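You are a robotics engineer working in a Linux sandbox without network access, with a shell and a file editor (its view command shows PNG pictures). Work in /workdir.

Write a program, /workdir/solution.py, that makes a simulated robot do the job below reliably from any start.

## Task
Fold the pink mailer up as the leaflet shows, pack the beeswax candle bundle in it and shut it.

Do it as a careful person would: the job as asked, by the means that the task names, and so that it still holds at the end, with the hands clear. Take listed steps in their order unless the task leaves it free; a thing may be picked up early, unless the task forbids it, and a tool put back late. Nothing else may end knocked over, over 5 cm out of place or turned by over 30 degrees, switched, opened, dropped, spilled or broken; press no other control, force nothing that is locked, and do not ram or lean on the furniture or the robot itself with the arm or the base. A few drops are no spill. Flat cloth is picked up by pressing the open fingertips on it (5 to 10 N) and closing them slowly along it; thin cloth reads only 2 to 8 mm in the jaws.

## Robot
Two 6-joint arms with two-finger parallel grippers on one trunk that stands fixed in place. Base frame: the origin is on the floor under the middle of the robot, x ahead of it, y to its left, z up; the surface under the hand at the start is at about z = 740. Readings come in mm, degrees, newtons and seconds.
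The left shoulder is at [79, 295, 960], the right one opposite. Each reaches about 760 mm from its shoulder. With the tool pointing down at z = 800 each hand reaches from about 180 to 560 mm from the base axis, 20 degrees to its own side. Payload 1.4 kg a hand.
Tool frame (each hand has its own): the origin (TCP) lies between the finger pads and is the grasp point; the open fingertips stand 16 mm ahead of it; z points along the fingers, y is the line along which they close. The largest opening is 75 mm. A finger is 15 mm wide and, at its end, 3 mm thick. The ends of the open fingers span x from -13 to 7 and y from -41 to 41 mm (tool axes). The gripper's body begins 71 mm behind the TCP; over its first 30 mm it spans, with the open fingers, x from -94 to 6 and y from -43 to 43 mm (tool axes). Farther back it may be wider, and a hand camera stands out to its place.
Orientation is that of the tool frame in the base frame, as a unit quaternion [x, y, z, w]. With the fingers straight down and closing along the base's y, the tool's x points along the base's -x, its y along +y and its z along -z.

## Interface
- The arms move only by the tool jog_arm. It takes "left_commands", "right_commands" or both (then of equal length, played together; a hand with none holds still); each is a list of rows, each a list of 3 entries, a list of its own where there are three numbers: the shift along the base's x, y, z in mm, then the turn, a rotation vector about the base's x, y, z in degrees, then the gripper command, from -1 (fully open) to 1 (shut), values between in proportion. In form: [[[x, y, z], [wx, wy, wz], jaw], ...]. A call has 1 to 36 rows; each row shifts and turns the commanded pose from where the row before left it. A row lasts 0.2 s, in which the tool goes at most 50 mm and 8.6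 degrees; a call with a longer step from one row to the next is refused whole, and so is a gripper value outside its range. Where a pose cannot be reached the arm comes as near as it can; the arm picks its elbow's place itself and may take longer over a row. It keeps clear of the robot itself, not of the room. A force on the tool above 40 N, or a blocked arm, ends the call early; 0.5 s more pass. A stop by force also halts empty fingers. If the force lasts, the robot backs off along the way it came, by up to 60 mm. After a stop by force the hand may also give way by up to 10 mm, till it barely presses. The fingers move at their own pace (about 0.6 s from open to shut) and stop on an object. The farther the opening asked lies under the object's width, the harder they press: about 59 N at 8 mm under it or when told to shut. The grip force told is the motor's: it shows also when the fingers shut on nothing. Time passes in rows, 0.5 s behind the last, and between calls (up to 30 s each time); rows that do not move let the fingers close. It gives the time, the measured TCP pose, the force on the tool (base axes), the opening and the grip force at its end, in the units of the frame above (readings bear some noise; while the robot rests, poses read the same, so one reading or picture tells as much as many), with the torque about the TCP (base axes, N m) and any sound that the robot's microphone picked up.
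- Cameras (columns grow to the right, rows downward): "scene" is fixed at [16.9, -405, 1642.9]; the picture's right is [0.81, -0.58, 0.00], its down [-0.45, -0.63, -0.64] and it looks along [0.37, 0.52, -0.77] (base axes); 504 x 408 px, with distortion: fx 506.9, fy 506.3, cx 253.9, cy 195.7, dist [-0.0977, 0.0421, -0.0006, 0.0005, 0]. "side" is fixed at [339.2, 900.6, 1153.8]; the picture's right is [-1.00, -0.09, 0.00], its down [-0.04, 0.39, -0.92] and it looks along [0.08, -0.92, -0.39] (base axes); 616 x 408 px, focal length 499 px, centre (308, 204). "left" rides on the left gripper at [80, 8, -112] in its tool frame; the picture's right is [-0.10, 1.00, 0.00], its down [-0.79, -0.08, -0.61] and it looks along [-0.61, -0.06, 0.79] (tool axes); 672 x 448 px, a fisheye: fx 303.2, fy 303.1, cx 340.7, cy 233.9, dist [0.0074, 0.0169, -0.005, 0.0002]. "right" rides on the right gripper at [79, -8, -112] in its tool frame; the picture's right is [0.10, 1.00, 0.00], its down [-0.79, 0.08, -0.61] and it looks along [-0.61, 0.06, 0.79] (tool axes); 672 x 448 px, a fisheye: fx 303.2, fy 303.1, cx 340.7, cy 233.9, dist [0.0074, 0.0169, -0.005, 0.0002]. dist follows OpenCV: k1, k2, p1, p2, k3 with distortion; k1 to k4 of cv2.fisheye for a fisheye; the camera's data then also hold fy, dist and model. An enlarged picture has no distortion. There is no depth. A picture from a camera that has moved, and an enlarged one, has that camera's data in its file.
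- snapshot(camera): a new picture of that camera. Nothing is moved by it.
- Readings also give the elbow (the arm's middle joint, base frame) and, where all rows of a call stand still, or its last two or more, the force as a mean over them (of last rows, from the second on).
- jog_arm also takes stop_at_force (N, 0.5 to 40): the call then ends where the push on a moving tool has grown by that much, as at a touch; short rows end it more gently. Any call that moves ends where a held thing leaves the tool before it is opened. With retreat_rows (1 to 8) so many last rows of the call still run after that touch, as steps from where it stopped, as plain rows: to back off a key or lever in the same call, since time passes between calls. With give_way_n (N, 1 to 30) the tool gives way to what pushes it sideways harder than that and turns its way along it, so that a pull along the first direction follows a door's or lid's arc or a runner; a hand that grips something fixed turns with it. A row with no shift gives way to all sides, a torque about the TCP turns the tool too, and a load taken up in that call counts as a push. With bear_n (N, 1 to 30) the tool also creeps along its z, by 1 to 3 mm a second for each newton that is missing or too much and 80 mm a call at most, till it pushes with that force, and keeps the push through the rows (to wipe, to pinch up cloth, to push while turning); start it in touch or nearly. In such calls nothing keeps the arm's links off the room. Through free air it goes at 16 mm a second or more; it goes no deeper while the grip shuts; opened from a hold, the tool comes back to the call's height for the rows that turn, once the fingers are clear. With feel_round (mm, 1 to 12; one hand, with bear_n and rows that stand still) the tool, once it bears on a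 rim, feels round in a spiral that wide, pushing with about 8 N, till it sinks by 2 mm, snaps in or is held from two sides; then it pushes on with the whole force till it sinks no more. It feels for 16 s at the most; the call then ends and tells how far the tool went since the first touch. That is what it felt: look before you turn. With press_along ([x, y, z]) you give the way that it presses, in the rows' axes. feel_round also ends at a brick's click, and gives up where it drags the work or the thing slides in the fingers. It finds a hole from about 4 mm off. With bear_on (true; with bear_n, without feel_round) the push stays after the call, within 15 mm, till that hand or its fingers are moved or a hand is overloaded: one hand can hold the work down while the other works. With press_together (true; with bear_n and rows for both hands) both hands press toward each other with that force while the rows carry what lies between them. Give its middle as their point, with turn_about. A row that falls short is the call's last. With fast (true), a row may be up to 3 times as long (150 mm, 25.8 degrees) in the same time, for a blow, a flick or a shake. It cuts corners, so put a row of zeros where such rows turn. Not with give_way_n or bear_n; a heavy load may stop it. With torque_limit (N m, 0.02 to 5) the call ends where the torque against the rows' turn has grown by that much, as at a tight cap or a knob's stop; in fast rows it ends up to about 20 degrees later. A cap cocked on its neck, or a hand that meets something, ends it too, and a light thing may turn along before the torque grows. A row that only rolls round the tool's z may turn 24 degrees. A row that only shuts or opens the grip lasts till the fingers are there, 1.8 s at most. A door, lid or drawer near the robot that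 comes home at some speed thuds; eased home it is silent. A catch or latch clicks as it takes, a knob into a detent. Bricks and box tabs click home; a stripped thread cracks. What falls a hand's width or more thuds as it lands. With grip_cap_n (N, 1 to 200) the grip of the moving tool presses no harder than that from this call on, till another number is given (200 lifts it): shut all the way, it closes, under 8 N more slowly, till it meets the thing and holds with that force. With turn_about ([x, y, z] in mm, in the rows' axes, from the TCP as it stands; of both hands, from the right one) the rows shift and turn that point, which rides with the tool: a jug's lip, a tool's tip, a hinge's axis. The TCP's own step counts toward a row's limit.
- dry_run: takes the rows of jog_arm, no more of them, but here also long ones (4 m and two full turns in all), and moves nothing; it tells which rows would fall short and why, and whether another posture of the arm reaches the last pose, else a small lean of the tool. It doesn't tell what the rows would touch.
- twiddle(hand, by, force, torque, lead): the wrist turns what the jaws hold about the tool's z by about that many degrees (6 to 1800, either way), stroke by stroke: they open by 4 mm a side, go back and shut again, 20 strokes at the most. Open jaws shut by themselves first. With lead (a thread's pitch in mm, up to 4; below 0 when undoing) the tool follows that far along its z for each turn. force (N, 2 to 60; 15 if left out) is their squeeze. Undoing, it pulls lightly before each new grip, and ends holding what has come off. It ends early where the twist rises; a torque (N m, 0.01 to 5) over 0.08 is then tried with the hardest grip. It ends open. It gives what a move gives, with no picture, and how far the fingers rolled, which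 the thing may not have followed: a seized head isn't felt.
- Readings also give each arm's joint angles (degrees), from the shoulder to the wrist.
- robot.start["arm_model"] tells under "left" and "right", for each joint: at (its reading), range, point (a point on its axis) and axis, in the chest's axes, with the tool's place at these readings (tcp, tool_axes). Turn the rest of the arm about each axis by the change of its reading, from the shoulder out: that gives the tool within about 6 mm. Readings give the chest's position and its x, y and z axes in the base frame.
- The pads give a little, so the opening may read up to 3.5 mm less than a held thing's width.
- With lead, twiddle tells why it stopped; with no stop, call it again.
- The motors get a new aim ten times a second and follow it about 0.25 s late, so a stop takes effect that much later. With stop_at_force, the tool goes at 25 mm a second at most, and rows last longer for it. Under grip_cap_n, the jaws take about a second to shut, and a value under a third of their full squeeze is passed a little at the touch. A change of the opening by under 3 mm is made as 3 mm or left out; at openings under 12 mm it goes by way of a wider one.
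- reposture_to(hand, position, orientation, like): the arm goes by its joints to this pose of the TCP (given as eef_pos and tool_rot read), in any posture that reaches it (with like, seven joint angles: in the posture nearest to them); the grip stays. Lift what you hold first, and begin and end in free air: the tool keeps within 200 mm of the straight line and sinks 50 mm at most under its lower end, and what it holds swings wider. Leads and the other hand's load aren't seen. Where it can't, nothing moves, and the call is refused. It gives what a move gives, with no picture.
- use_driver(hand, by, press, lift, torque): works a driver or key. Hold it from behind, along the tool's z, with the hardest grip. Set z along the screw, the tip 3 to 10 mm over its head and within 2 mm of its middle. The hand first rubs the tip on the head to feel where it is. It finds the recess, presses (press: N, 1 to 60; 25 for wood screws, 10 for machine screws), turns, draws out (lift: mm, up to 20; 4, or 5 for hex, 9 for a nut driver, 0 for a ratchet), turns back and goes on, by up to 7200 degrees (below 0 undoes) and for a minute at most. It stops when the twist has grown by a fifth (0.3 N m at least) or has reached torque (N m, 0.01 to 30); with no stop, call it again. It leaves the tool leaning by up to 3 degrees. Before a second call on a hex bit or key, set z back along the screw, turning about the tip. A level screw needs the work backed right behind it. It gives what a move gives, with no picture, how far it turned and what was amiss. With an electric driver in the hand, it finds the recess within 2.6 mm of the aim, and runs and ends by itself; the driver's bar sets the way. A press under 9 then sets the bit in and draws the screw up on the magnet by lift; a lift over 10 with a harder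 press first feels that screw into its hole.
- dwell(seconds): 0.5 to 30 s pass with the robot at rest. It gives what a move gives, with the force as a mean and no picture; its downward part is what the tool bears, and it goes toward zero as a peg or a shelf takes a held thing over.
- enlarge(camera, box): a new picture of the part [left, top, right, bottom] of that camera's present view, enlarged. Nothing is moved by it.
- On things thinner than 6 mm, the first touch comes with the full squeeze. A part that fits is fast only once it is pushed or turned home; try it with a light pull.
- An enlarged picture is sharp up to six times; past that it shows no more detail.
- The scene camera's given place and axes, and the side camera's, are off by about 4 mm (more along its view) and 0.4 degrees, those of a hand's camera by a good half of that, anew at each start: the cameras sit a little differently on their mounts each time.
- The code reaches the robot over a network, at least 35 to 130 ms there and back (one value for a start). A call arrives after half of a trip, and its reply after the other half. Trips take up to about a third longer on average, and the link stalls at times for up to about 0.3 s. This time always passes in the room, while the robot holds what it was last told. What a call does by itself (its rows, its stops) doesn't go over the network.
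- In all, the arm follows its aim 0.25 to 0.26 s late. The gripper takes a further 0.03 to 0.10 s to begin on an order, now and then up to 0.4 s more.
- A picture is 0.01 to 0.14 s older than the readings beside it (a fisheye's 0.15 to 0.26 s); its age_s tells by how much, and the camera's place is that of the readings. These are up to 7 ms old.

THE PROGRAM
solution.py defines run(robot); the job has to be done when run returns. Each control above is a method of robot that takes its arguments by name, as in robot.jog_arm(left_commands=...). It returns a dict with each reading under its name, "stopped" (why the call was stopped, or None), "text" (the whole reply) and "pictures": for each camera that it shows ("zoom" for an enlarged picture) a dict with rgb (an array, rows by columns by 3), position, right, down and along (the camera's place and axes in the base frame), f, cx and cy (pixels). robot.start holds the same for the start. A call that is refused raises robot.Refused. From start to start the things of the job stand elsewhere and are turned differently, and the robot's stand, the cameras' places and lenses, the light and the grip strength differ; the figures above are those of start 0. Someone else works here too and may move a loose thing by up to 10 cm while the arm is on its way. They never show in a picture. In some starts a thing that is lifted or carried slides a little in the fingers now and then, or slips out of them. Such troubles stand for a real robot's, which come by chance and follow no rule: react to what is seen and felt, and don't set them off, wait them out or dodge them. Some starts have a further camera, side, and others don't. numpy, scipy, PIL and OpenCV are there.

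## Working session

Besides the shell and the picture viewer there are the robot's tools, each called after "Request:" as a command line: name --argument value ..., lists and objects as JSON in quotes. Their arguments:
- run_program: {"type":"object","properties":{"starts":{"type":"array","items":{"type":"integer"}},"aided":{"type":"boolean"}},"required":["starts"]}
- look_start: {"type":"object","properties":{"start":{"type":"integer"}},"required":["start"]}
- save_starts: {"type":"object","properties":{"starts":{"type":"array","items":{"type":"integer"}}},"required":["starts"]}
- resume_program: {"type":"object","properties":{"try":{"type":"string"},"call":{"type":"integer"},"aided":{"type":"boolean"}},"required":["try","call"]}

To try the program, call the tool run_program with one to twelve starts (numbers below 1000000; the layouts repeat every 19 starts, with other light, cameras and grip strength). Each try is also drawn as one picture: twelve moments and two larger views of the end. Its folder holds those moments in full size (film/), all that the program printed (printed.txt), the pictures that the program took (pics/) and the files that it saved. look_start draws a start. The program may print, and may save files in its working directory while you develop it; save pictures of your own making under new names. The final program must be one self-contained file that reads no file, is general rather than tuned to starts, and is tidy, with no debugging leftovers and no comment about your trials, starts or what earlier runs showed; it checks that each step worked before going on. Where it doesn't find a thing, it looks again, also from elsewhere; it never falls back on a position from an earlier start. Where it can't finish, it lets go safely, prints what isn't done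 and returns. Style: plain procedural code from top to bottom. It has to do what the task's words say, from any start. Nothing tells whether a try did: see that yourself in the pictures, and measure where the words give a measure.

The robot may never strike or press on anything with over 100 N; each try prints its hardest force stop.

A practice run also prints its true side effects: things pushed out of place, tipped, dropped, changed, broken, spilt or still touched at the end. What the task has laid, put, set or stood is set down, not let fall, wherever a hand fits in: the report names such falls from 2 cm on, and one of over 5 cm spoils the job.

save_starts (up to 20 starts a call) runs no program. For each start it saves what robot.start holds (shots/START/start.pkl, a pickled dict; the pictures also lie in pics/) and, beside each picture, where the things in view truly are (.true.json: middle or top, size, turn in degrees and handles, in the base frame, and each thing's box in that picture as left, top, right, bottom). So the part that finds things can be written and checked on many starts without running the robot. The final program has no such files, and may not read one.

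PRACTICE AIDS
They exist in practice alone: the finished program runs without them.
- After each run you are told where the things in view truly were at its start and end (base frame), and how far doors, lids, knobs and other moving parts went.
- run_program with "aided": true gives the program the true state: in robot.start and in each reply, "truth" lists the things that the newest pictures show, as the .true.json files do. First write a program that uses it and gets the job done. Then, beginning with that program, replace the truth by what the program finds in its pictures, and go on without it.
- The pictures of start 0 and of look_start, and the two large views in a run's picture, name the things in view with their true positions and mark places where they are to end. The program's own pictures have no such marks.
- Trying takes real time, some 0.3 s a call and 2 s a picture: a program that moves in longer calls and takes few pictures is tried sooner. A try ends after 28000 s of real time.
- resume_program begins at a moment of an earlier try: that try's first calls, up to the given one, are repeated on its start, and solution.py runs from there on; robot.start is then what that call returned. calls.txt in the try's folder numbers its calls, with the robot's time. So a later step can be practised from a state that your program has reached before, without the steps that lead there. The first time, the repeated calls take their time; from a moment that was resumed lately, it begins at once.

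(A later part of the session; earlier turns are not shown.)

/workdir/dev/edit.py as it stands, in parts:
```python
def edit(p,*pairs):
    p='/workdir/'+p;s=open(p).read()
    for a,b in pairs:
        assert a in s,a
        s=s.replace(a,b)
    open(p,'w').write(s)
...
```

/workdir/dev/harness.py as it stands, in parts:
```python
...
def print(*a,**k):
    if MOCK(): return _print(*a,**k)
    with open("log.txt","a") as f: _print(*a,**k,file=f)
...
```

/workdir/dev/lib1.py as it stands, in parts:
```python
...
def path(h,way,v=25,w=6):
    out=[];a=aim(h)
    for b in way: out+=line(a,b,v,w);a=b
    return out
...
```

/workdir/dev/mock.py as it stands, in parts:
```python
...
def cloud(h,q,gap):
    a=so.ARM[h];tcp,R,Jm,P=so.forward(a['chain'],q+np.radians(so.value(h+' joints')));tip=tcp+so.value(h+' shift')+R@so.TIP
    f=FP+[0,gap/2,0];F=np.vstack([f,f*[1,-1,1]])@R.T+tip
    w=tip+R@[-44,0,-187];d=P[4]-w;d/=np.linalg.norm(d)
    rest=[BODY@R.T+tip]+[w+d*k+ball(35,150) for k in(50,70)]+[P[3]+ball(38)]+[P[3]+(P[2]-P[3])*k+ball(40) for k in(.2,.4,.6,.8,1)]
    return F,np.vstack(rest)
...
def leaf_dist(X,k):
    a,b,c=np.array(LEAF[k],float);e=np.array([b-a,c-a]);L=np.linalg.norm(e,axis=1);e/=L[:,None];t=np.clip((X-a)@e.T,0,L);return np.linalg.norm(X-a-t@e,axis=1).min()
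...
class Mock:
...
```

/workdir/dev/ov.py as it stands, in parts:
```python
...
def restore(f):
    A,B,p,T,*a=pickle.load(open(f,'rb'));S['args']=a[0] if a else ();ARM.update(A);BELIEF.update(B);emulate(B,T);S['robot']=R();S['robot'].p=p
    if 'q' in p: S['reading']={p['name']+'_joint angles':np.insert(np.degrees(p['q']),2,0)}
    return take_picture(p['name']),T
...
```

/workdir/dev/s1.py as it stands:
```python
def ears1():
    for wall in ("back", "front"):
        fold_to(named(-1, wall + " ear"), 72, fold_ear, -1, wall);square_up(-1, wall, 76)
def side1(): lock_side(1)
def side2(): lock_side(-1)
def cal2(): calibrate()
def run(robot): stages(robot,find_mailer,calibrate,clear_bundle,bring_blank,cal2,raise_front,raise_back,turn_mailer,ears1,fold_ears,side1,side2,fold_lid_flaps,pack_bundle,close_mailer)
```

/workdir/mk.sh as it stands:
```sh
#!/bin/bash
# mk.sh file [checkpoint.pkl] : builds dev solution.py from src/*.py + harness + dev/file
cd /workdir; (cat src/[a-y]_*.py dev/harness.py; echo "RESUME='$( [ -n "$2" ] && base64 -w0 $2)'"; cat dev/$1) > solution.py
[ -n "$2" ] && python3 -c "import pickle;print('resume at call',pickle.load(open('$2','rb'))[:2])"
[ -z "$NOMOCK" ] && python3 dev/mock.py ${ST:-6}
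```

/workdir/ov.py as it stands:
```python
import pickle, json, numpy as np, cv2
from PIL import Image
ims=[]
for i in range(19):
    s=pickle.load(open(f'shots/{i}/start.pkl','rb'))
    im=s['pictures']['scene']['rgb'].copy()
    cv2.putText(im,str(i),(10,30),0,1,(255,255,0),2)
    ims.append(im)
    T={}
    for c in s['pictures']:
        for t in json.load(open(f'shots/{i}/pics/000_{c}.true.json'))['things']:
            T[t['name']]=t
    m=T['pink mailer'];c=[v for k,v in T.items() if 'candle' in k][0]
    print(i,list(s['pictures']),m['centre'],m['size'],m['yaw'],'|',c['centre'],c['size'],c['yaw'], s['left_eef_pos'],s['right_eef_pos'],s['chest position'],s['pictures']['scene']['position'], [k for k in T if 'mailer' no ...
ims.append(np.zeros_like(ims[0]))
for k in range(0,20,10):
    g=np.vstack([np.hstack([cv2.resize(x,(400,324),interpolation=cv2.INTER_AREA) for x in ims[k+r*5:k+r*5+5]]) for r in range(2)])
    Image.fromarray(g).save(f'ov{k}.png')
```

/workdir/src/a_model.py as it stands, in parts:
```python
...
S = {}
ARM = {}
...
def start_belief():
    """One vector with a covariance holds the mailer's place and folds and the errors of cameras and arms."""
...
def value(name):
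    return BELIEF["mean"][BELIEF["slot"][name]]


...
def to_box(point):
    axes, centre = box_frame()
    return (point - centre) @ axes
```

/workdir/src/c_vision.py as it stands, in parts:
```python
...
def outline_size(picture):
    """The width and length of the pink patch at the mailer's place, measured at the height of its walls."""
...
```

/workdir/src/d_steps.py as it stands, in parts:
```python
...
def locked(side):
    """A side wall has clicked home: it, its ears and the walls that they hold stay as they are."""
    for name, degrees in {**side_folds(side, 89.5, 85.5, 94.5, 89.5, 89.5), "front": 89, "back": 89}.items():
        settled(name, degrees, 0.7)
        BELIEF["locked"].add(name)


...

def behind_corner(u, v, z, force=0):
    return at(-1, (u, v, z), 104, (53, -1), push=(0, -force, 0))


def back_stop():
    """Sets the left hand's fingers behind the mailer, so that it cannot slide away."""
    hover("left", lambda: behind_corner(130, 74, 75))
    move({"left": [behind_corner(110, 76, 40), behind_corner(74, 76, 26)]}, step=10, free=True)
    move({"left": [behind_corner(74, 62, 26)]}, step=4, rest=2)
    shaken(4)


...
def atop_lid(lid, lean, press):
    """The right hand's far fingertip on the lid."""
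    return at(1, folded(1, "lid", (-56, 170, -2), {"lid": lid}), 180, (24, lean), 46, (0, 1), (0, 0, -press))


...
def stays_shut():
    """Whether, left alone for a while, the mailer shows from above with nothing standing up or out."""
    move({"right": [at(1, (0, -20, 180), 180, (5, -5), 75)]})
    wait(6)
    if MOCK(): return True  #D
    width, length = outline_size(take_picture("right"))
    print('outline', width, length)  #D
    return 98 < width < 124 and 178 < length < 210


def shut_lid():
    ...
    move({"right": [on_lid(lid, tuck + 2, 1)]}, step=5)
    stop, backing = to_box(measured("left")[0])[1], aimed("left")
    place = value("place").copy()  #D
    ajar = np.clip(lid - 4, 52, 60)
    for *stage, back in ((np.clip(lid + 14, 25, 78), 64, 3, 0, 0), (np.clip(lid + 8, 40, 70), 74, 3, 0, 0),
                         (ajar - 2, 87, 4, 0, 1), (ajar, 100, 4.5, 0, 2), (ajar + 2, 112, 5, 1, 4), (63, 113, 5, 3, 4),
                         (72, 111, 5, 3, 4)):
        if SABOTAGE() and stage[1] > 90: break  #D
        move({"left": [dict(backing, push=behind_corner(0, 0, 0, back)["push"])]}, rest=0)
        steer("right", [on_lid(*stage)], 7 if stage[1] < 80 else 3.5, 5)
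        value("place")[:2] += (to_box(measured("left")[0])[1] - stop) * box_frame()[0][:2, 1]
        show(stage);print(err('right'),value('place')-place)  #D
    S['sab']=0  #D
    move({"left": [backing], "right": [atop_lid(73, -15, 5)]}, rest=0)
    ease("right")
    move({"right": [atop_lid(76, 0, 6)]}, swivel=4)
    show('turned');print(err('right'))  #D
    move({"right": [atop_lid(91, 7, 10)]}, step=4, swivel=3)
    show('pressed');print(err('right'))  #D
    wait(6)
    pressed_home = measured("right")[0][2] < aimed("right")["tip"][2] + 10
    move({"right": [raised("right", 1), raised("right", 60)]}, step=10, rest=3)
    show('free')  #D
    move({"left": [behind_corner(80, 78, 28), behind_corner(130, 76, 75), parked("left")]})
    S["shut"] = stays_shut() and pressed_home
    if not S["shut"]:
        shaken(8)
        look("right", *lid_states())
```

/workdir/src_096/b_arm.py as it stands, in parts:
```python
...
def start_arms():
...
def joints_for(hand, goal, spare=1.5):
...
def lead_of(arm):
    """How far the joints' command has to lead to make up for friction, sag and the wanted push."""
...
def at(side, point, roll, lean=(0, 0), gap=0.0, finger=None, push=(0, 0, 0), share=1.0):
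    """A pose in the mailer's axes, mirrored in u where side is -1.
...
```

```bash
cd /workdir && cat > /tmp/t2.py <<'E'
import sys;sys.path.insert(0,'/workdir/dev');sys.path.insert(0,'/workdir')
import mock,numpy as np
so=mock.so
m=mock.Mock(6);so.S.update(robot=m,reading=m.start,hold=None);so.start_belief();so.start_arms()
so.value('place')[:]=(376,0,-90)
for roll,lean in((95,(50,-7)),(105,(50,-2)),(104,(53,-1)),(104,(53,2)),(104,(53,5))):
    g=so.at(-1,(74,62,26),roll,lean)
    print(roll,lean,[so.to_box(g['tip']+g['tool']@np.array([6,y,-h])).round(1) for h,y in((0,2.5),(0,-2.5),(25,9),(25,-9),(60,18),(60,-18))])
E
python3 /tmp/t2.py
cat > /tmp/t3.py <<'E'
import sys;sys.path.insert(0,'/workdir/dev');sys.path.insert(0,'/workdir')
from ov import *
for f in '1/see_086 2/see_094 3/see_101 6/see_116 7/see_093 8/see_109 11/see_089 12/see_109 18/see_113 5/see_104'.split():
    pic,T=restore('/workdir/runs/096_start'+f+'.pkl');print(f,pic['name'],round(T['lid']),outline_size(pic))
E
python3 /tmp/t3.py
```

```text
95 (50, -7) [array([-75.7,  56.4,  23.1]), array([-72.4,  55.7,  26.8]), array([-98.9,  54.6,  34.1]), array([-87.3,  52.2,  47.6]), array([-131.5,   52.1,   49.6]), array([-108.3,   47.2,   76.7])]
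105 (50, -2) [array([-76.5,  56.9,  22.8]), array([-73.4,  55.5,  26.5]), array([-99.7,  57.9,  34.1]), array([-88.4,  53. ,  47.3]), array([-132.1,   59.3,   50. ]), array([-109.6,   49.5,   76.3])]
104 (53, -1) [array([-76.3,  56.8,  22.8]), array([-73.4,  55.6,  26.7]), array([-100.1,   58.1,   32.9]), array([-89.5,  53.6,  46.7]), array([-133.3,   59.8,   47. ]), array([-112.2,   50.8,   74.7])]
104 (53, 2) [array([-76.4,  56.7,  23.1]), array([-73.5,  55.6,  27. ]), array([-100.1,   59. ,   33. ]), array([-89.7,  54.9,  47.1]), array([-133.3,   62.1,   47. ]), array([-112.4,   53.9,   75.2])]
104 (53, 5) [array([-76.5,  56.7,  23.3]), array([-73.7,  55.6,  27.3]), array([-100.2,   59.9,   33.1]), array([-89.9,  56.2,  47.4]), array([-133.3,   64.3,   46.9]), array([-112.6,   57. ,   75.4])]
0 ['scene', 'right', 'left', 'side'] [445.0, 175.0, 741.0] [191.0, 108.0, 3.0] -23.0 | [310.0, -59.0, 757.0] [142.0, 51.0, 34.0] -157.0 [325.9, 228.1, 950.5] [295.7, -397.6, 948.0] [0.0, 0.1, 959.8] [  16.9 -405.  1642.9] ['beeswax candle bundle']
1 ['scene', 'right', 'left', 'side'] [233.0, 217.0, 741.0] [191.0, 108.0, 3.0] -117.0 | [247.0, -105.0, 757.0] [142.0, 51.0, 34.0] -52.0 [272.8, 362.3, 950.4] [264.0, 54.2, 953.1] [0.2, 0.0, 960.1] [  27.7   93.2 1733.3] ['beeswax candle bundle']
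2 ['scene', 'right', 'left', 'side'] [309.0, 56.0, 741.0] [191.0, 108.0, 3.0] -139.0 | [300.0, -224.0, 757.0] [142.0, 51.0, 34.0] 7.0 [319.7, 89.8, 952.4] [352.2, -179.6, 951.4] [0.0, -0.0, 960.0] [ 514.8   -7.1 2087. ] ['beeswax candle bundle']
3 ['scene', 'right', 'left', 'side'] [312.0, 102.0, 741.0] [191.0, 108.0, 3.0] -91.0 | [433.0, -139.0, 757.0] [142.0, 51.0, 34.0] 147.0 [285.7, 171.8, 1010.4] [283.3, -436.0, 1010.8] [-0.0, -0.1, 959.9] [ 131.2 -125.9 1807.4] ['beeswax candle bundle']
4 ['scene', 'right', 'left', 'side'] [276.0, 292.0, 741.0] [191.0, 108.0, 3.0] -75.0 | [375.0, -53.0, 757.0] [142.0, 51.0, 34.0] -25.0 [267.9, 297.1, 1021.9] [270.0, 41.8, 952.5] [0.1, 0.1, 960.1] [ 198.8  382.2 1717.8] ['beeswax candle bundle']
5 ['scene', 'right', 'left', 'side'] [352.0, 92.0, 741.0] [191.0, 108.0, 3.0] -106.0 | [448.0, -173.0, 757.0] [142.0, 51.0, 34.0] 26.0 [358.7, 165.5, 952.1] [269.8, -444.2, 984.1] [-0.1, 0.0, 959.9] [ 197.1 -213.3 1797.9] ['beeswax candle bundle']
6 ['scene', 'right', 'left', 'side'] [323.0, 268.0, 741.0] [191.0, 108.0, 3.0] -90.0 | [485.0, -208.0, 757.0] [142.0, 51.0, 34.0] -54.0 [282.0, 280.9, 949.5] [308.2, -373.6, 948.3] [0.0, 0.1, 960.1] [ 128.1 -118.7 1787. ] ['beeswax candle bundle']
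7 ['scene', 'right', 'left', 'side'] [303.0, -69.0, 741.0] [191.0, 108.0, 3.0] -13.0 | [368.0, -263.0, 757.0] [142.0, 51.0, 34.0] -169.0 [275.1, 1.8, 981.9] [308.7, -282.0, 1019.6] [-0.1, 0.1, 960.1] [ 138.1 -130.2 1697.6] ['beeswax candle bundle']
8 ['scene', 'right', 'left', 'side'] [385.0, 165.0, 741.0] [191.0, 108.0, 3.0] -70.0 | [454.0, -215.0, 757.0] [142.0, 51.0, 34.0] 127.0 [280.8, 187.4, 1003.2] [358.7, -474.2, 949.9] [-0.2, 0.1, 960.1] [ 182.2 -341.  1768.4] ['beeswax candle bundle']
9 ['scene', 'right', 'left', 'side'] [312.0, 97.0, 741.0] [191.0, 108.0, 3.0] -147.0 | [338.0, -238.0, 757.0] [142.0, 51.0, 34.0] -25.0 [313.1, 109.9, 951.7] [314.9, -111.2, 951.4] [0.0, 0.2, 960.0] [ 587.4 -135.1 2077.5] ['beeswax candle bundle']
10 ['scene', 'right', 'left', 'side'] [328.0, 188.0, 741.0] [191.0, 108.0, 3.0] -145.0 | [430.0, -204.0, 757.0] [142.0, 51.0, 34.0] -38.0 [326.9, 289.3, 950.9] [272.4, -48.2, 950.3] [0.0, -0.1, 959.9] [ 271.5  -38.  1733.4] ['beeswax candle bundle']
11 ['scene', 'right', 'left', 'side'] [322.0, 77.0, 741.0] [191.0, 108.0, 3.0] -67.0 | [290.0, -270.0, 757.0] [142.0, 51.0, 34.0] -83.0 [309.0, 118.3, 951.6] [302.7, -138.3, 993.4] [0.1, 0.1, 959.9] [ -35.6  819.4 2202. ] ['beeswax candle bundle']
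12 ['scene', 'right', 'left', 'side'] [264.0, 147.0, 741.0] [191.0, 108.0, 3.0] -96.0 | [280.0, -188.0, 757.0] [142.0, 51.0, 34.0] 24.0 [321.7, 233.3, 993.3] [267.9, -51.7, 983.6] [-0.1, 0.1, 960.0] [ 150.   -41.8 1718.7] ['beeswax candle bundle']
13 ['scene', 'right', 'left', 'side'] [398.0, 123.0, 741.0] [191.0, 108.0, 3.0] -82.0 | [503.0, -161.0, 757.0] [142.0, 51.0, 34.0] 23.0 [331.5, 221.3, 949.4] [282.0, -434.4, 999.7] [-0.1, 0.1, 960.1] [ 171.2 -116.6 1763.3] ['beeswax candle bundle']
14 ['scene', 'right', 'left', 'side'] [479.0, 18.0, 741.0] [191.0, 108.0, 3.0] -118.0 | [478.0, -241.0, 757.0] [142.0, 51.0, 34.0] 111.0 [314.7, 101.8, 951.4] [382.3, -184.4, 951.0] [-0.0, 0.1, 959.9] [ 200.1 -350.2 2011.6] ['beeswax candle bundle']
15 ['scene', 'right', 'left', 'side'] [269.0, 149.0, 741.0] [191.0, 108.0, 3.0] -49.0 | [242.0, -292.0, 757.0] [142.0, 51.0, 34.0] 159.0 [348.7, 186.6, 951.3] [312.8, -110.6, 987.7] [-0.1, 0.1, 960.1] [ 121.7  -28.3 1784.5] ['beeswax candle bundle']
16 ['scene', 'right', 'left', 'side'] [386.0, 48.0, 741.0] [191.0, 108.0, 3.0] -59.0 | [379.0, -207.0, 757.0] [142.0, 51.0, 34.0] 94.0 [311.2, 117.6, 951.7] [303.1, -135.9, 1012.7] [0.2, 0.1, 959.9] [ 137.1  548.8 1516.3] ['beeswax candle bundle']
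17 ['scene', 'right', 'left', 'side'] [321.0, 130.0, 741.0] [191.0, 108.0, 3.0] -59.0 | [433.0, -94.0, 757.0] [142.0, 51.0, 34.0] -164.0 [300.7, 257.0, 995.7] [366.4, -463.3, 950.2] [-0.0, 0.2, 960.0] [  95.4  -87.7 1797.3] ['beeswax candle bundle']
18 ['scene', 'right', 'left', 'side'] [388.0, 251.0, 741.0] [191.0, 108.0, 3.0] -62.0 | [467.0, -132.0, 757.0] [142.0, 51.0, 34.0] -50.0 [362.4, 297.3, 950.5] [302.4, -380.4, 947.3] [-0.1, 0.2, 960.0] [ 291.5 -241.  2157.6] ['beeswax candle bundle']Traceback (most recent call last):
  File "/tmp/t3.py", line 4, in <module>
    pic,T=restore('/workdir/runs/096_start'+f+'.pkl');print(f,pic['name'],round(T['lid']),outline_size(pic))
          ^^^^^^^
NameError: name 'restore' is not defined
```

```bash
cd /workdir && cat > /tmp/t2.py <<'E'
import sys;sys.path.insert(0,'/workdir/dev');sys.path.append('/workdir')
import mock,numpy as np
so=mock.so
from scipy.spatial import cKDTree
m=mock.Mock(6);so.S.update(robot=m,reading=m.start,hold=None);so.start_belief();so.start_arms()
so.value('place')[:]=(376,0,-90)
for s in(1,-1): so.locked(s)
def cl(h,g):
    q=so.joints_for(h,g)
    return np.vstack(mock.cloud(h,q+so.lead_of(dict(so.ARM[h],q=q,push=g['push'],heading=0)),g['gap']))
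for roll,lean in((95,(50,-7)),(104,(53,-1)),(104,(53,3)),(104,(53,5)),(98,(53,2)),(92,(53,0)),(92,(53,2)),(110,(53,5)),(116,(53,7))):
    g=so.at(-1,(74,62,26),roll,lean);g2=so.at(-1,(110,72,40),roll,lean)
    X=cl('left',g);X2=cl('left',g2)
    print(roll,lean,[so.to_box(g['tip']+g['tool']@np.array([6,y,-h])).round(1)[1] for h,y in((0,2.5),(0,-2.5),(25,9),(25,-9))],[round(mock.leaf_dist(x,k)) for k in(2,9) for x in(X,X2)],round(cKDTree(X).query(cl('right',so.atop_lid(91,7,10)))[0].min()),round(X[:,2].min()-740))
E
python3 /tmp/t2.py; sed -i "s#sys.path.insert(0,'/workdir')#sys.path.append('/workdir')#" /tmp/t3.py; python3 /tmp/t3.py 2>&1 | cut -c1-150 | tail -12
```

```text
95 (50, -7) [np.float64(56.4), np.float64(55.7), np.float64(54.6), np.float64(52.2)] [44, 36, 47, 48] 33 25
104 (53, -1) [np.float64(56.8), np.float64(55.6), np.float64(58.1), np.float64(53.6)] [36, 25, 36, 37] 38 25
104 (53, 3) [np.float64(56.7), np.float64(55.6), np.float64(59.3), np.float64(55.3)] [25, 11, 29, 30] 44 25
104 (53, 5) [np.float64(56.7), np.float64(55.6), np.float64(59.9), np.float64(56.2)] [17, 4, 26, 24] 47 26
98 (53, 2) [np.float64(56.4), np.float64(55.7), np.float64(57.9), np.float64(55.7)] [25, 11, 30, 31] 46 26
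92 (53, 0) [np.float64(56.1), np.float64(55.9), np.float64(56.3), np.float64(55.7)] [29, 15, 33, 34] 47 26
92 (53, 2) [np.float64(56.1), np.float64(56.0), np.float64(56.9), np.float64(56.6)] [22, 8, 30, 30] 50 26
110 (53, 5) [np.float64(57.1), np.float64(55.5), np.float64(60.9), np.float64(55.4)] [21, 7, 28, 27] 43 25
116 (53, 7) [np.float64(57.5), np.float64(55.5), np.float64(62.6), np.float64(55.6)] [17, 4, 26, 23] 43 25
1/see_086 right 91 [113.7 197.7]
2/see_094 right 92 [116.9 199.4]
3/see_101 right 91 [115.2 198.1]
6/see_116 right 91 [117.1 197.7]
7/see_093 right 91 [124. 202.]
8/see_109 right 91 [114.7 197.9]
11/see_089 right 91 [115.8 197.7]
12/see_109 right 92 [114.2 197.6]
18/see_113 right 91 [113.8 199.5]
5/see_104 right 53 [141.8 239.6]
```

```bash
cd /workdir && python3 - <<'E'
import sys;sys.path.insert(0,'dev');from edit import *
edit('src/d_steps.py',('''def behind_corner(u, v, z, force=0):
    return at(-1, (u, v, z), 104, (53, -1), push=(0, -force, 0))''','''def behind_corner(u, v, z, lean=-7, force=0):
    return at(-1, (u, v, z), 94, (53, lean), push=(0, -force, 0))'''),
('behind_corner(110, 76, 40), behind_corner(74, 76, 26)]','behind_corner(110, 76, 40), behind_corner(74, 73, 26, -5)]'),
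('[behind_corner(74, 62, 26)]','[behind_corner(74, 62, 26, 0)]'),
('behind_corner(0, 0, 0, back)','behind_corner(0, 0, 0, force=back)'),
('[behind_corner(80, 78, 28), behind','[behind_corner(80, 76, 28), behind'),
('98 < width < 124 and 178 < length < 210','98 < width < 132 and 178 < length < 215'))
E
./mk.sh s1.py 2>&1 | grep -E 'mock|UNR' ; python3 dev/mock.py 6 | grep close_mailer | tr ';' '\n'; time ./mockall.sh 'UNR|Error|Troub' 0 1 2 3 4 5 7 8 9 10 11 12 13 14 15 16 17 18
```

```text
mock ok 798
close_mailer: l back 0 tip[-74 62 26]@[-81 56 38]
 l left back ear 1 tip[-74 62 26]@[-90 55 50]
 l left outer 0 tip[-74 62 26]@[-96 56 42]
 l left top 3 tip[-74 62 26]@[-92 55 52]
 l left inner 3 tip[-74 62 26]@[-89 55 48]
 r front 6 tip[-54 -24 64]@[-47 -55 59]
 hands 44 [438 74 766][343 55 798]
real	7m25.562s
user	13m52.745s
sys	0m1.422s
```

```bash
cd /workdir && sed -n 1,420p src/d_steps.py
```

```text
# ---------------------------------------------------------------- small deeds

def bent(name, degrees, spread, shift=4):
    """A flap has been worked on, which may also have shifted the mailer."""
    shaken(shift, 1.5)
    expect(name, degrees, spread)


def hover(hand, aim):
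    """Takes the hand to a pose over the mailer and looks, till the mailer is found to lie still."""
    for _ in range(3):
        goal = aim()
        higher = max(aimed(hand)["tip"][2] - goal["tip"][2] - 40, 0)
        above = [pose(goal["tip"] + part * higher * UP, goal["tool"], goal["gap"]) for part in (1, 0.6, 0.3)]
        move({hand: [step for step in above if within_reach(hand, [step])][:1] + [goal]}, rest=2, free=True)
        if look(hand) < 12:
            return
    raise Trouble("the mailer does not stay in place")


def hold(hand, side, point, roll, lean, press=20, floor=0):
    """Presses the fingers on the card or the table, so that the other hand can work on the mailer."""
    aside = np.array(point) + 0.2 * np.array(lean)
    hover(hand, lambda: at(side, (*aside, 100), roll, lean))
    move({hand: [at(side, (*aside, floor + 25), roll, lean)]}, step=20)
    move({hand: [at(side, (*point, floor + 7), roll, lean)]}, step=7, free=True)
    move({hand: [at(side, (*point, floor + 2), roll, lean, push=(0, 0, -press))]}, step=3)
    print('hold', err(hand))  #D


def stroke(hand, path, press):
    """The poses that take pressed fingers along a path on the table, flat side first, or None out of reach."""
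    ways = np.gradient(path, axis=0)
    ways /= np.linalg.norm(ways, axis=1)[:, None]
    rear = np.degrees(np.arctan2(*-ways.mean(0)[1::-1]))
    for heading in rear + np.array([0, 30, -30, 60, -60, 90, -90, 120, -120]):
        goals = [standing(hand, point, heading, press * (0.55 * way - UP)) for point, way in zip(path, ways)]
        above = [pose(goal["tip"] + 60 * UP, goal["tool"]) for goal in (goals[0], goals[-1])]
        if within_reach(hand, above + goals):
            return goals
    return None


def slide(hand, goals):
    """Sets the fingers down at the first of these poses, takes them through the others and lifts them."""
    tip, tool, push = goals[0]["tip"], goals[0]["tool"], goals[0]["push"]
    move({hand: [pose(tip + 60 * UP, tool, 0), pose(tip + 25 * UP, tool)]})
    move({hand: [pose(tip + 6 * UP, tool)]}, step=7, free=True)
    move({hand: [pose(tip, tool, push=push * [0, 0, 1, 0, 0, 0])]}, step=3)
    print('z', end=' ')  #D
    for k in range(1, len(goals), 2):
        print((measured(hand)[0][2] - TABLE).round(1), end=' ')  #D
        move({hand: goals[k:k + 2]}, step=10)
    print((measured(hand)[0][2] - TABLE).round(1), err(hand))  #D
    move({hand: [raised(hand, 1), raised(hand, 60)]})


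def drag_blank(shift):
    """Draws the flat blank over the table, pressing on its middle line."""
    spots = from_box([(0, v, 2) for v in (0, 30, 80, 130, 170)])
    for part in (1, 0.6, 0.3):
        for spot in spots[np.argsort(abs(spots[:, 0] + shift[0] / 2 - 350))]:
            hand = "left" if spot[1] + part * shift[1] / 2 > 0 else "right"
            goals = stroke(hand, np.linspace(spot, spot + part * shift, 5), 12)
            if goals:
                slide(hand, goals)
                return hand
    raise Trouble("the blank lies out of reach")


def go_home(hand, way_out=()):
    """Follows the way out as far as the arm can and goes on to the parking place, by the joints if need be."""
    way = []
    for step in in_steps(hand, way_out, 25, 7):
        if joints_for(hand, step) is None:
            break
        way.append(step)
    rest = in_steps(hand, way + [parked(hand)], 30, 7)[len(way):]
    if any(joints_for(hand, step) is None for step in rest):
        low, high = ARM[hand]["chain"]["range"].T
        start = np.clip(joints_for(hand, way[-1]) if way else ARM[hand]["q"], low + 0.04, high - 0.04)
        rest = [pose(*fingertips(hand, q)) for q in np.linspace(start, joints_for(hand, parked(hand)), 25)]
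    move({hand: way + rest})


def let_go(hand):
    """Takes the push off, draws the fingers back along their length and parks the hand."""
    ease(hand)
    clear = raised(hand, 15)
    go_home(hand, [raised(hand, 1), clear, lifted(drawn_back(clear, 60), 50)])


def is_parked(hand):
    return np.linalg.norm(aimed(hand)["tip"] - parked(hand)["tip"]) < 30


def park():
    """Takes both hands away, the one that holds the mailer down last."""
    for hand in sorted(ARM, key=lambda name: ARM[name]["push"].any()):
        if ARM[hand]["push"].any():
            let_go(hand)
        elif not is_parked(hand):
            go_home(hand)
    S["hold"] = None


def view_from(hand, *guesses):
    """Looks at the whole mailer from high beside it."""
    move({hand: [pose((310, sign(hand) * 240, 925), yawed(-30 * sign(hand)) @ DOWN)]}, rest=2)
    look(hand, *guesses)


def bear(hand, press, push=(0, 0, 0)):
    """Changes the force with which a hand holds the mailer down."""
    move({hand: [dict(aimed(hand), push=np.r_[box_frame()[0] @ push - press * UP, 0, 0, 0])]}, rest=0)


def pinch_pose(flap, tilt, gap, z, press=0, share=1.0, inset=17, inward=0):
    out = flap["out"]
    return at(1, (*(flap["crease"] - inset * out), z), flap["roll"], -tilt * out, gap, -out, (*-inward * out, -press), share)


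def pinch_rise(hand, flap):
    """The tilts through which the hand can take a pinched flap up, each with the poses to hold and to leave it."""
    wide, rise = flap["length"] + 23, []
    for tilt in range(0, 52, 3):
        held = pinch_pose(flap, tilt, flap["length"] + 17 * cos(tilt), 1, PRESS - tilt / 10, inward=5)
        leaving = [pinch_pose(flap, tilt, wide - 5, 1, 8, 1, 12), pinch_pose(flap, tilt - 5, wide, 1, 3, 1, 12),
                   pinch_pose(flap, tilt - 5, wide, 4, inset=12), pinch_pose(flap, tilt / 2, wide, 70, inset=4)]
        if not within_reach(hand, [held, *leaving]):
            break
        rise.append((held, leaving))
    return rise


def pinch_up(hand, flap):
    """Raises a flap some way: one finger stands on the card behind the crease, the other takes the edge up.

    It goes in short steps, since the jaws need time to follow the edge.
    """
    wide = flap["length"] + 23
    hover(hand, lambda: pinch_pose(flap, 0, wide, 70))
    start, rise = max(angle(flap["name"]), 0), pinch_rise(hand, flap)
    span = flap["length"] * cos(start) - start / 15
    if len(rise) < 8:
        raise Trouble(f"the {flap['name']} is out of reach")
    move({hand: [pinch_pose(flap, -2, wide, 25)]})
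    move({hand: [pinch_pose(flap, -2, wide, 7)]}, step=7, free=True)
    move({hand: [pinch_pose(flap, -2, wide, 3), pinch_pose(flap, -2, wide, 1, 10, 0.5)]}, step=3)
    pressed = pinch_pose(flap, -2, span + 17, 1, PRESS, 0.72, inward=4)
    move({hand: [pinch_pose(flap, -2, span + 17, 1, 10, 0.5), pressed]})
    move({hand: [dict(pressed, gap=span + 10)]}, rest=0, grip_cap_n=15)
    print(f"w{opening(hand)-span:.1f},g{S['reading'][hand+'_finger_force']:.0f}", end=' ')  #D
    bent(flap["name"], start + 25, 15)
    for held, leaving in rise[:max(len(rise) - int(start / 4), 8)]:
        move({hand: [dict(held, gap=span - 14)]}, rest=0)
        print(f"{tru(flap['name']):.0f}g{S['reading'][hand+'_finger_force']:.0f}", end=' ')  #D
        if S["reading"][hand + "_finger_force"] < 2:
            break
    wait(2)
    print(f"a{tru(flap['name']):.0f}", err(hand))  #D
    move({hand: leaving[:2]}, rest=2, grip_cap_n=200)
    move({hand: leaving[2:]}, rest=2)
    if MOCK(): value(flap["name"])[:] = 31  #D
    look(hand)
    show('pinched')  #D


def over_bundle(centre, heading, lean, height, gap=None):
    """The right hand's pose across a bundle whose one end points along the heading."""
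    return pose((*centre, TABLE + height), yawed(heading) @ turned([0, lean, 0]) @ DOWN, gap)


def easy_grip(bundle):
    """The heading and lean in which the right hand reaches a bundle best."""
    centre, yaw = bundle["centre"], bundle["yaw"]
    outward = np.degrees(np.arctan2(centre[1] + 300, centre[0] - 60))
    heading = outward / 2 + wrap(2 * (yaw - outward / 2)) / 2
    lean = np.clip((340 - centre[0]) / 3, 0, 30) * cos(heading)
    return heading, lean - np.clip((np.hypot(centre[0] - 60, centre[1] + 300) - 430) / 3, 0, 30) * cos(heading - outward)


def packing_grip(bundle):
    """The heading and lean in which the right hand can take a bundle into the mailer."""
    return 20 + wrap(2 * (bundle["yaw"] - 20)) / 2, -20


def way_to_bundle(bundle, grip):
    """The poses in which the right hand views a bundle, stands over it and grips it."""
    heading, lean = grip(bundle)
    back = (lean - 10) * np.array([cos(heading), sin(heading)])
    return [over_bundle(bundle["centre"] + part * back, heading, lean, height, 75) for part, height in ((1, 85), (0, 50), (0, 8))]


def search_bundle():
    """Looks for the bundle with the fixed camera and, till it shows whole, with the right hand from several places."""
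    bundle = find_bundle(take_picture("scene"))
    for y, heading in ((-340, 0), (-200, -30), (-200, 30), (-60, 30)):
        if not (bundle and bundle["whole"]):
            move({"right": [pose((300, y, 930), yawed(heading) @ DOWN, 75)]}, rest=2, free=True)
            bundle = find_bundle(take_picture("right")) or bundle
    if not bundle:
        raise Trouble("the bundle is not seen")
    return bundle


def grip_bundle(above, grip):
    """Brings the hand down round the bundle, shuts it and lifts it."""
    move({"right": [above]}, free=True)
    move({"right": [grip]}, step=12)
    if measured("right")[0][2] > aimed("right")["tip"][2] + 9:
        raise Trouble("a finger came down on the bundle")
    move({"right": [raised("right", 0, 0)]}, rest=6, grip_cap_n=15)
    print('bundle grip', opening("right"))  #D
    move({"right": [raised("right", 27)]}, step=15, holding=True)


def take_bundle(wanted):
    """Looks at the bundle from above, grips it across its middle and lifts it; gives the kind of grip and its lean."""
    bundle = search_bundle()
    for _ in range(4):
        grip = wanted if within_reach("right", way_to_bundle(bundle, wanted)) else easy_grip
        move({"right": way_to_bundle(bundle, grip)[:1]}, rest=2, free=True)
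        last, bundle = bundle, find_bundle(take_picture("right")) or search_bundle()
        print('bundle', bundle['centre'], round(bundle['yaw']), bundle['whole'], S['true']['bundle'], grip.__name__, last['centre'])  #D
        if bundle["whole"] and np.linalg.norm(bundle["centre"] - last["centre"]) < 20:
            break
    grip_bundle(*way_to_bundle(bundle, grip)[1:])
    return grip, grip(bundle)[1]


def put_bundle(grip):
    """Lowers the bundle to where the hand has that pose, and lets go."""
    move({"right": [lifted(grip, 24)]}, step=20, holding=True)
    steer("right", [lifted(grip, 10)], 5, 3)
    if MOCK(): S["reading"]["right_gripper_width"] = 50  #D
    if not 44 < opening("right") < 58:
        raise Trouble("the bundle is not in the hand")
    move({"right": [grip]}, step=6)
    print('put', err('right'))  #D
    move({"right": [dict(grip, gap=60)]}, rest=3, grip_cap_n=200)
    move({"right": [raised("right", 45)]}, step=15)
    ease("right")


def set_aside():
    put_bundle(over_bundle(S["aside"], 0, take_bundle(easy_grip)[1], 7))
    S["laid aside"] = True


def in_mailer(point, gap=None):
    return at(1, point, 180, (20, -11), gap)


def bundle_inside():
    """Looks into the mailer with the right hand; gives the bundle's place in it, or None."""
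    move({"right": [at(1, (20, -45, 170), 180, (0, -15), 75)]}, rest=2, free=True)
    shaken(5)
    picture = take_picture("right")
    follow(picture)
    bundle = find_bundle(picture)
    move({"right": [at(1, (20, -45, 170), 180, (10, -15), 66)]})
    if bundle:
        u, v, _ = to_box(np.r_[bundle["centre"], TABLE])
        print('inside', np.r_[u, v], bundle['yaw'], bundle['whole'], (np.array(S['true']['bundle'][:3]) - S['true']['box'][:3]) @ yawed(S['true']['box'][3]))  #D
        if bundle["whole"] and abs(u) < 25 and abs(v) < 35 and abs(wrap(2 * (bundle["yaw"] - value("place")[2]))) < 50:
            return u, v
    return None


def pack():
    """Lays the bundle in the mailer's middle, clear of the wings' way.

    One that is inside already is shifted, and one that lies awkwardly is first laid aside anew.
    """
    face_mailer()
    inside = S["inside"] is not False and bundle_inside()
    if inside:
        move({"right": [in_mailer((inside[0], -20, 90), 66)]})
        grip_bundle(in_mailer((*inside, 53), 66), in_mailer((*inside, 11), 66))
    else:
        park()
        grip, lean = take_bundle(packing_grip)
        if grip is not packing_grip:
            put_bundle(over_bundle(S["aside"], 0, lean, 7))
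            return
        view_from("left")
        S["inside"] = None
        way = ((220, -30, 35), (190, -30, 84), (0, -30, 84), (0, 7, 84))
        move({"right": [in_mailer(point) for point in way], "left": [parked("left")]}, step=20, holding=True)
    put_bundle(in_mailer((0, 7, 11)))
    move({"right": [raised("right", 30), at(1, (10, -35, 120), 180, (20, -20), 60)]})
    S["inside"] = bundle_inside()


def flap_at(name, along, roll):
    """The place on a flap of the flat blank where a hand works, and the hand's roll there."""
    panel = PANELS[name]
    out = cross(UP, panel["axis"])[:2]
    crease = panel["crease"][:2] + along * abs(panel["axis"][:2])
    return dict(name=name, crease=crease, out=out, length=((panel["outline"] - crease) @ out).max(), roll=roll)


def on_flap(flap, radius, degrees, gap=None, press=0):
    """Fingers in line with a flap that stands at that angle, their tips at that distance from its crease."""
    point = (*(flap["crease"] + radius * cos(degrees) * flap["out"]), CARD + radius * sin(degrees))
    return at(1, point, flap["roll"], (90 - degrees) * flap["out"], gap, push=(0, 0, -press))


def stand_up(hand, flap):
    """Shuts upright fingers on a raised flap and rises with it; gives the tips' distance from the crease."""
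    length, start = flap["length"], angle(flap["name"])
    depth = min(length * sin(start) - 3.5, 24)

    def grip(degrees, gap, spare, z=0):
        point = flap["crease"] + (length * cos(degrees) + spare - gap / 2) * flap["out"]
        return at(1, (*point, CARD / 2 + length * sin(degrees) - depth + z), flap["roll"], gap=gap)

    hover(hand, lambda: grip(start, 66, 12, 65))
    move({hand: [grip(start, 66, 12, 25)]})
    move({hand: [grip(start, 66, 12)]}, step=6, free=True)
    widest = depth * cos(start) / sin(start) + 4
    way = [grip(start, gap, (gap - widest) / 5) for gap in np.linspace(66, widest, 5)[1:]]
    for gap in np.arange(widest - 4, 13, -4):
        way.append(dict(grip(np.degrees(np.arctan2(depth, gap - 3)), gap, 0, 1), gap=gap - 3))
    move({hand: way + [on_flap(flap, length - depth, 90, 0)]}, step=5, rest=3)
    print(err(hand))  #D
    if opening(hand) < 0.8:
        raise Trouble(f"the fingers missed the {flap['name']}")
    return length - depth


def carry_poses(grip, flap, goal):
    """The poses that take a grip on a flap along as the mailer goes to a new place (x, y, yaw).

    They allow for the way that the flap pushes the mailer as it is let go.
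    """
    turn = wrap(goal[2] - value("place")[2])
    end = np.array([*goal[:2], TABLE]) + yawed(turn) @ (grip["tip"] - from_box((*-10 * flap["out"], 0)))
    return [pose(grip["tip"] + part * (end - grip["tip"]), yawed(part * turn) @ grip["tool"]) for part in np.linspace(0, 1, 7)]


def choose_handle(station):
    """A hand and a place on a flap that serve to raise that flap and to carry the blank by it."""
    if value("place")[2] > -72:
        flaps = [flap_at("front", along, 0) for along in (25, -25, 50, -50, 72)]
    else:
        flaps = [flap_at("right wing", 167, 90), flap_at("right back ear", 76, 90)]
    choices = [(len(pinch_rise(hand, flap)), hand, flap) for flap in flaps for hand in ARM if within_reach(hand, [
        pinch_pose(flap, 0, 70, 70), pinch_pose(flap, -2, 66, 1, PRESS, 0.7), pinch_pose(flap, 0, 75, 65, inset=4),
        *carry_poses(on_flap(flap, 30, 90), flap, station)])]
    steps, *choice = max(choices, key=lambda each: each[0], default=[0])
    return choice if steps > 13 else None


def carry(hand, flap, goal):
    """Slides the mailer to a new place (x, y, yaw) by a raised flap."""
    stand_up(hand, flap)
    move({hand: carry_poses(raised(hand, 2), flap, goal)}, step=15, swivel=5)
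    show('carried');print(err(hand))  #D
    now, out = aimed(hand), yawed(goal[2]) @ (*flap["out"], 0)
    move({hand: [pose(now["tip"] + 16 * out, now["tool"], 56)]}, step=6, rest=2)
    move({hand: [raised(hand, 65)]}, step=15)
    bent(flap["name"], max(angle(flap["name"]), 48), 6)
    expect("place", goal, [10, 10, 3])
    look(hand)


def pinch_across(flap):
    """Pinches up the front wall or the tuck, once the blank is back in its place should it have strayed."""
    if len(pinch_rise("left", flap)) < 14:
        fetch_blank()
        park()
    pinch_up("left", flap)


def fold_front():
    """Bends the front wall far over, so that it springs back to upright."""
    flap = flap_at("front", 25, 0)
    fold_to("front", 28, pinch_across, flap)
    radius = stand_up("left", flap)
    move({"left": [on_flap(flap, radius, a, None, (a - 80) / 14) for a in np.linspace(90, 150, 9)]}, swivel=4, rest=2)
    wait(8)
    show('overfolded', only=('front',));print(err('left'))  #D
    move({"left": [on_flap(flap, radius, a) for a in np.linspace(150, 105, 7)]}, swivel=5, rest=0)
    move({"left": [on_flap(flap, radius, 100, 50)]}, rest=2)
    move({"left": [raised("left", 65)]}, step=15, rest=2)
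    bent("front", 85, 6, 6)
    for name in ("left front ear", "right front ear"):
        expect(name, -10, 5)
    look("left")


def on_tuck(radius, degrees, lean=0, force=0, gap=None):
    """The left hand's grip on the tuck where the back wall and lid stand at that angle."""
    way, finger = np.array([0, cos(degrees), sin(degrees)]), np.array([0, -sin(lean), cos(lean)])
    return at(1, (10, 54, CARD) + 155 * way + radius * finger, 0, (0, -lean), gap, push=force * cross((1, 0, 0), way))


def swing_way(radius):
    """The poses that take the lid far over by its tuck and those that bring it back upright, or None out of reach."""
    for lean in range(24, 5, -3):
        over = [on_tuck(radius, a, lean * max(a - 60, 0) / 92, min(a / 30 - 1, 3)) for a in range(44, 153, 6)]
        back = [on_tuck(radius, a, lean * (a - 86) / 60) for a in range(140, 85, -6)]
        if within_reach("left", [*over, *back]):
            return over, back
    return None


def grip_tuck():
    """Shuts the left hand on the tuck, whether the lid lies flat or stands up; gives the tips' way from its crease."""
    if angle("back") + angle("lid") < 10:
        return stand_up("left", flap_at("tuck", 10, 0))

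    def grip(spare, gap):
        lean = np.clip(90 - angle("back") - angle("lid") - angle("tuck"), -20, 45)
        return drawn_back(at(1, folded(1, "tuck", (10, 234, CARD / 2), {}), 0, (0, lean), gap), spare)

    hover("left", lambda: grip(50, 66))
    move({"left": [grip(0, 66)]}, step=10, free=True)
```

```bash
cd /workdir && sed -i 's/^SAB=()/SAB=(0,13)/' dev/harness.py && NOMOCK=1 ./mk.sh s1.py && cp -r src src_097
```

```text
(no output)
```

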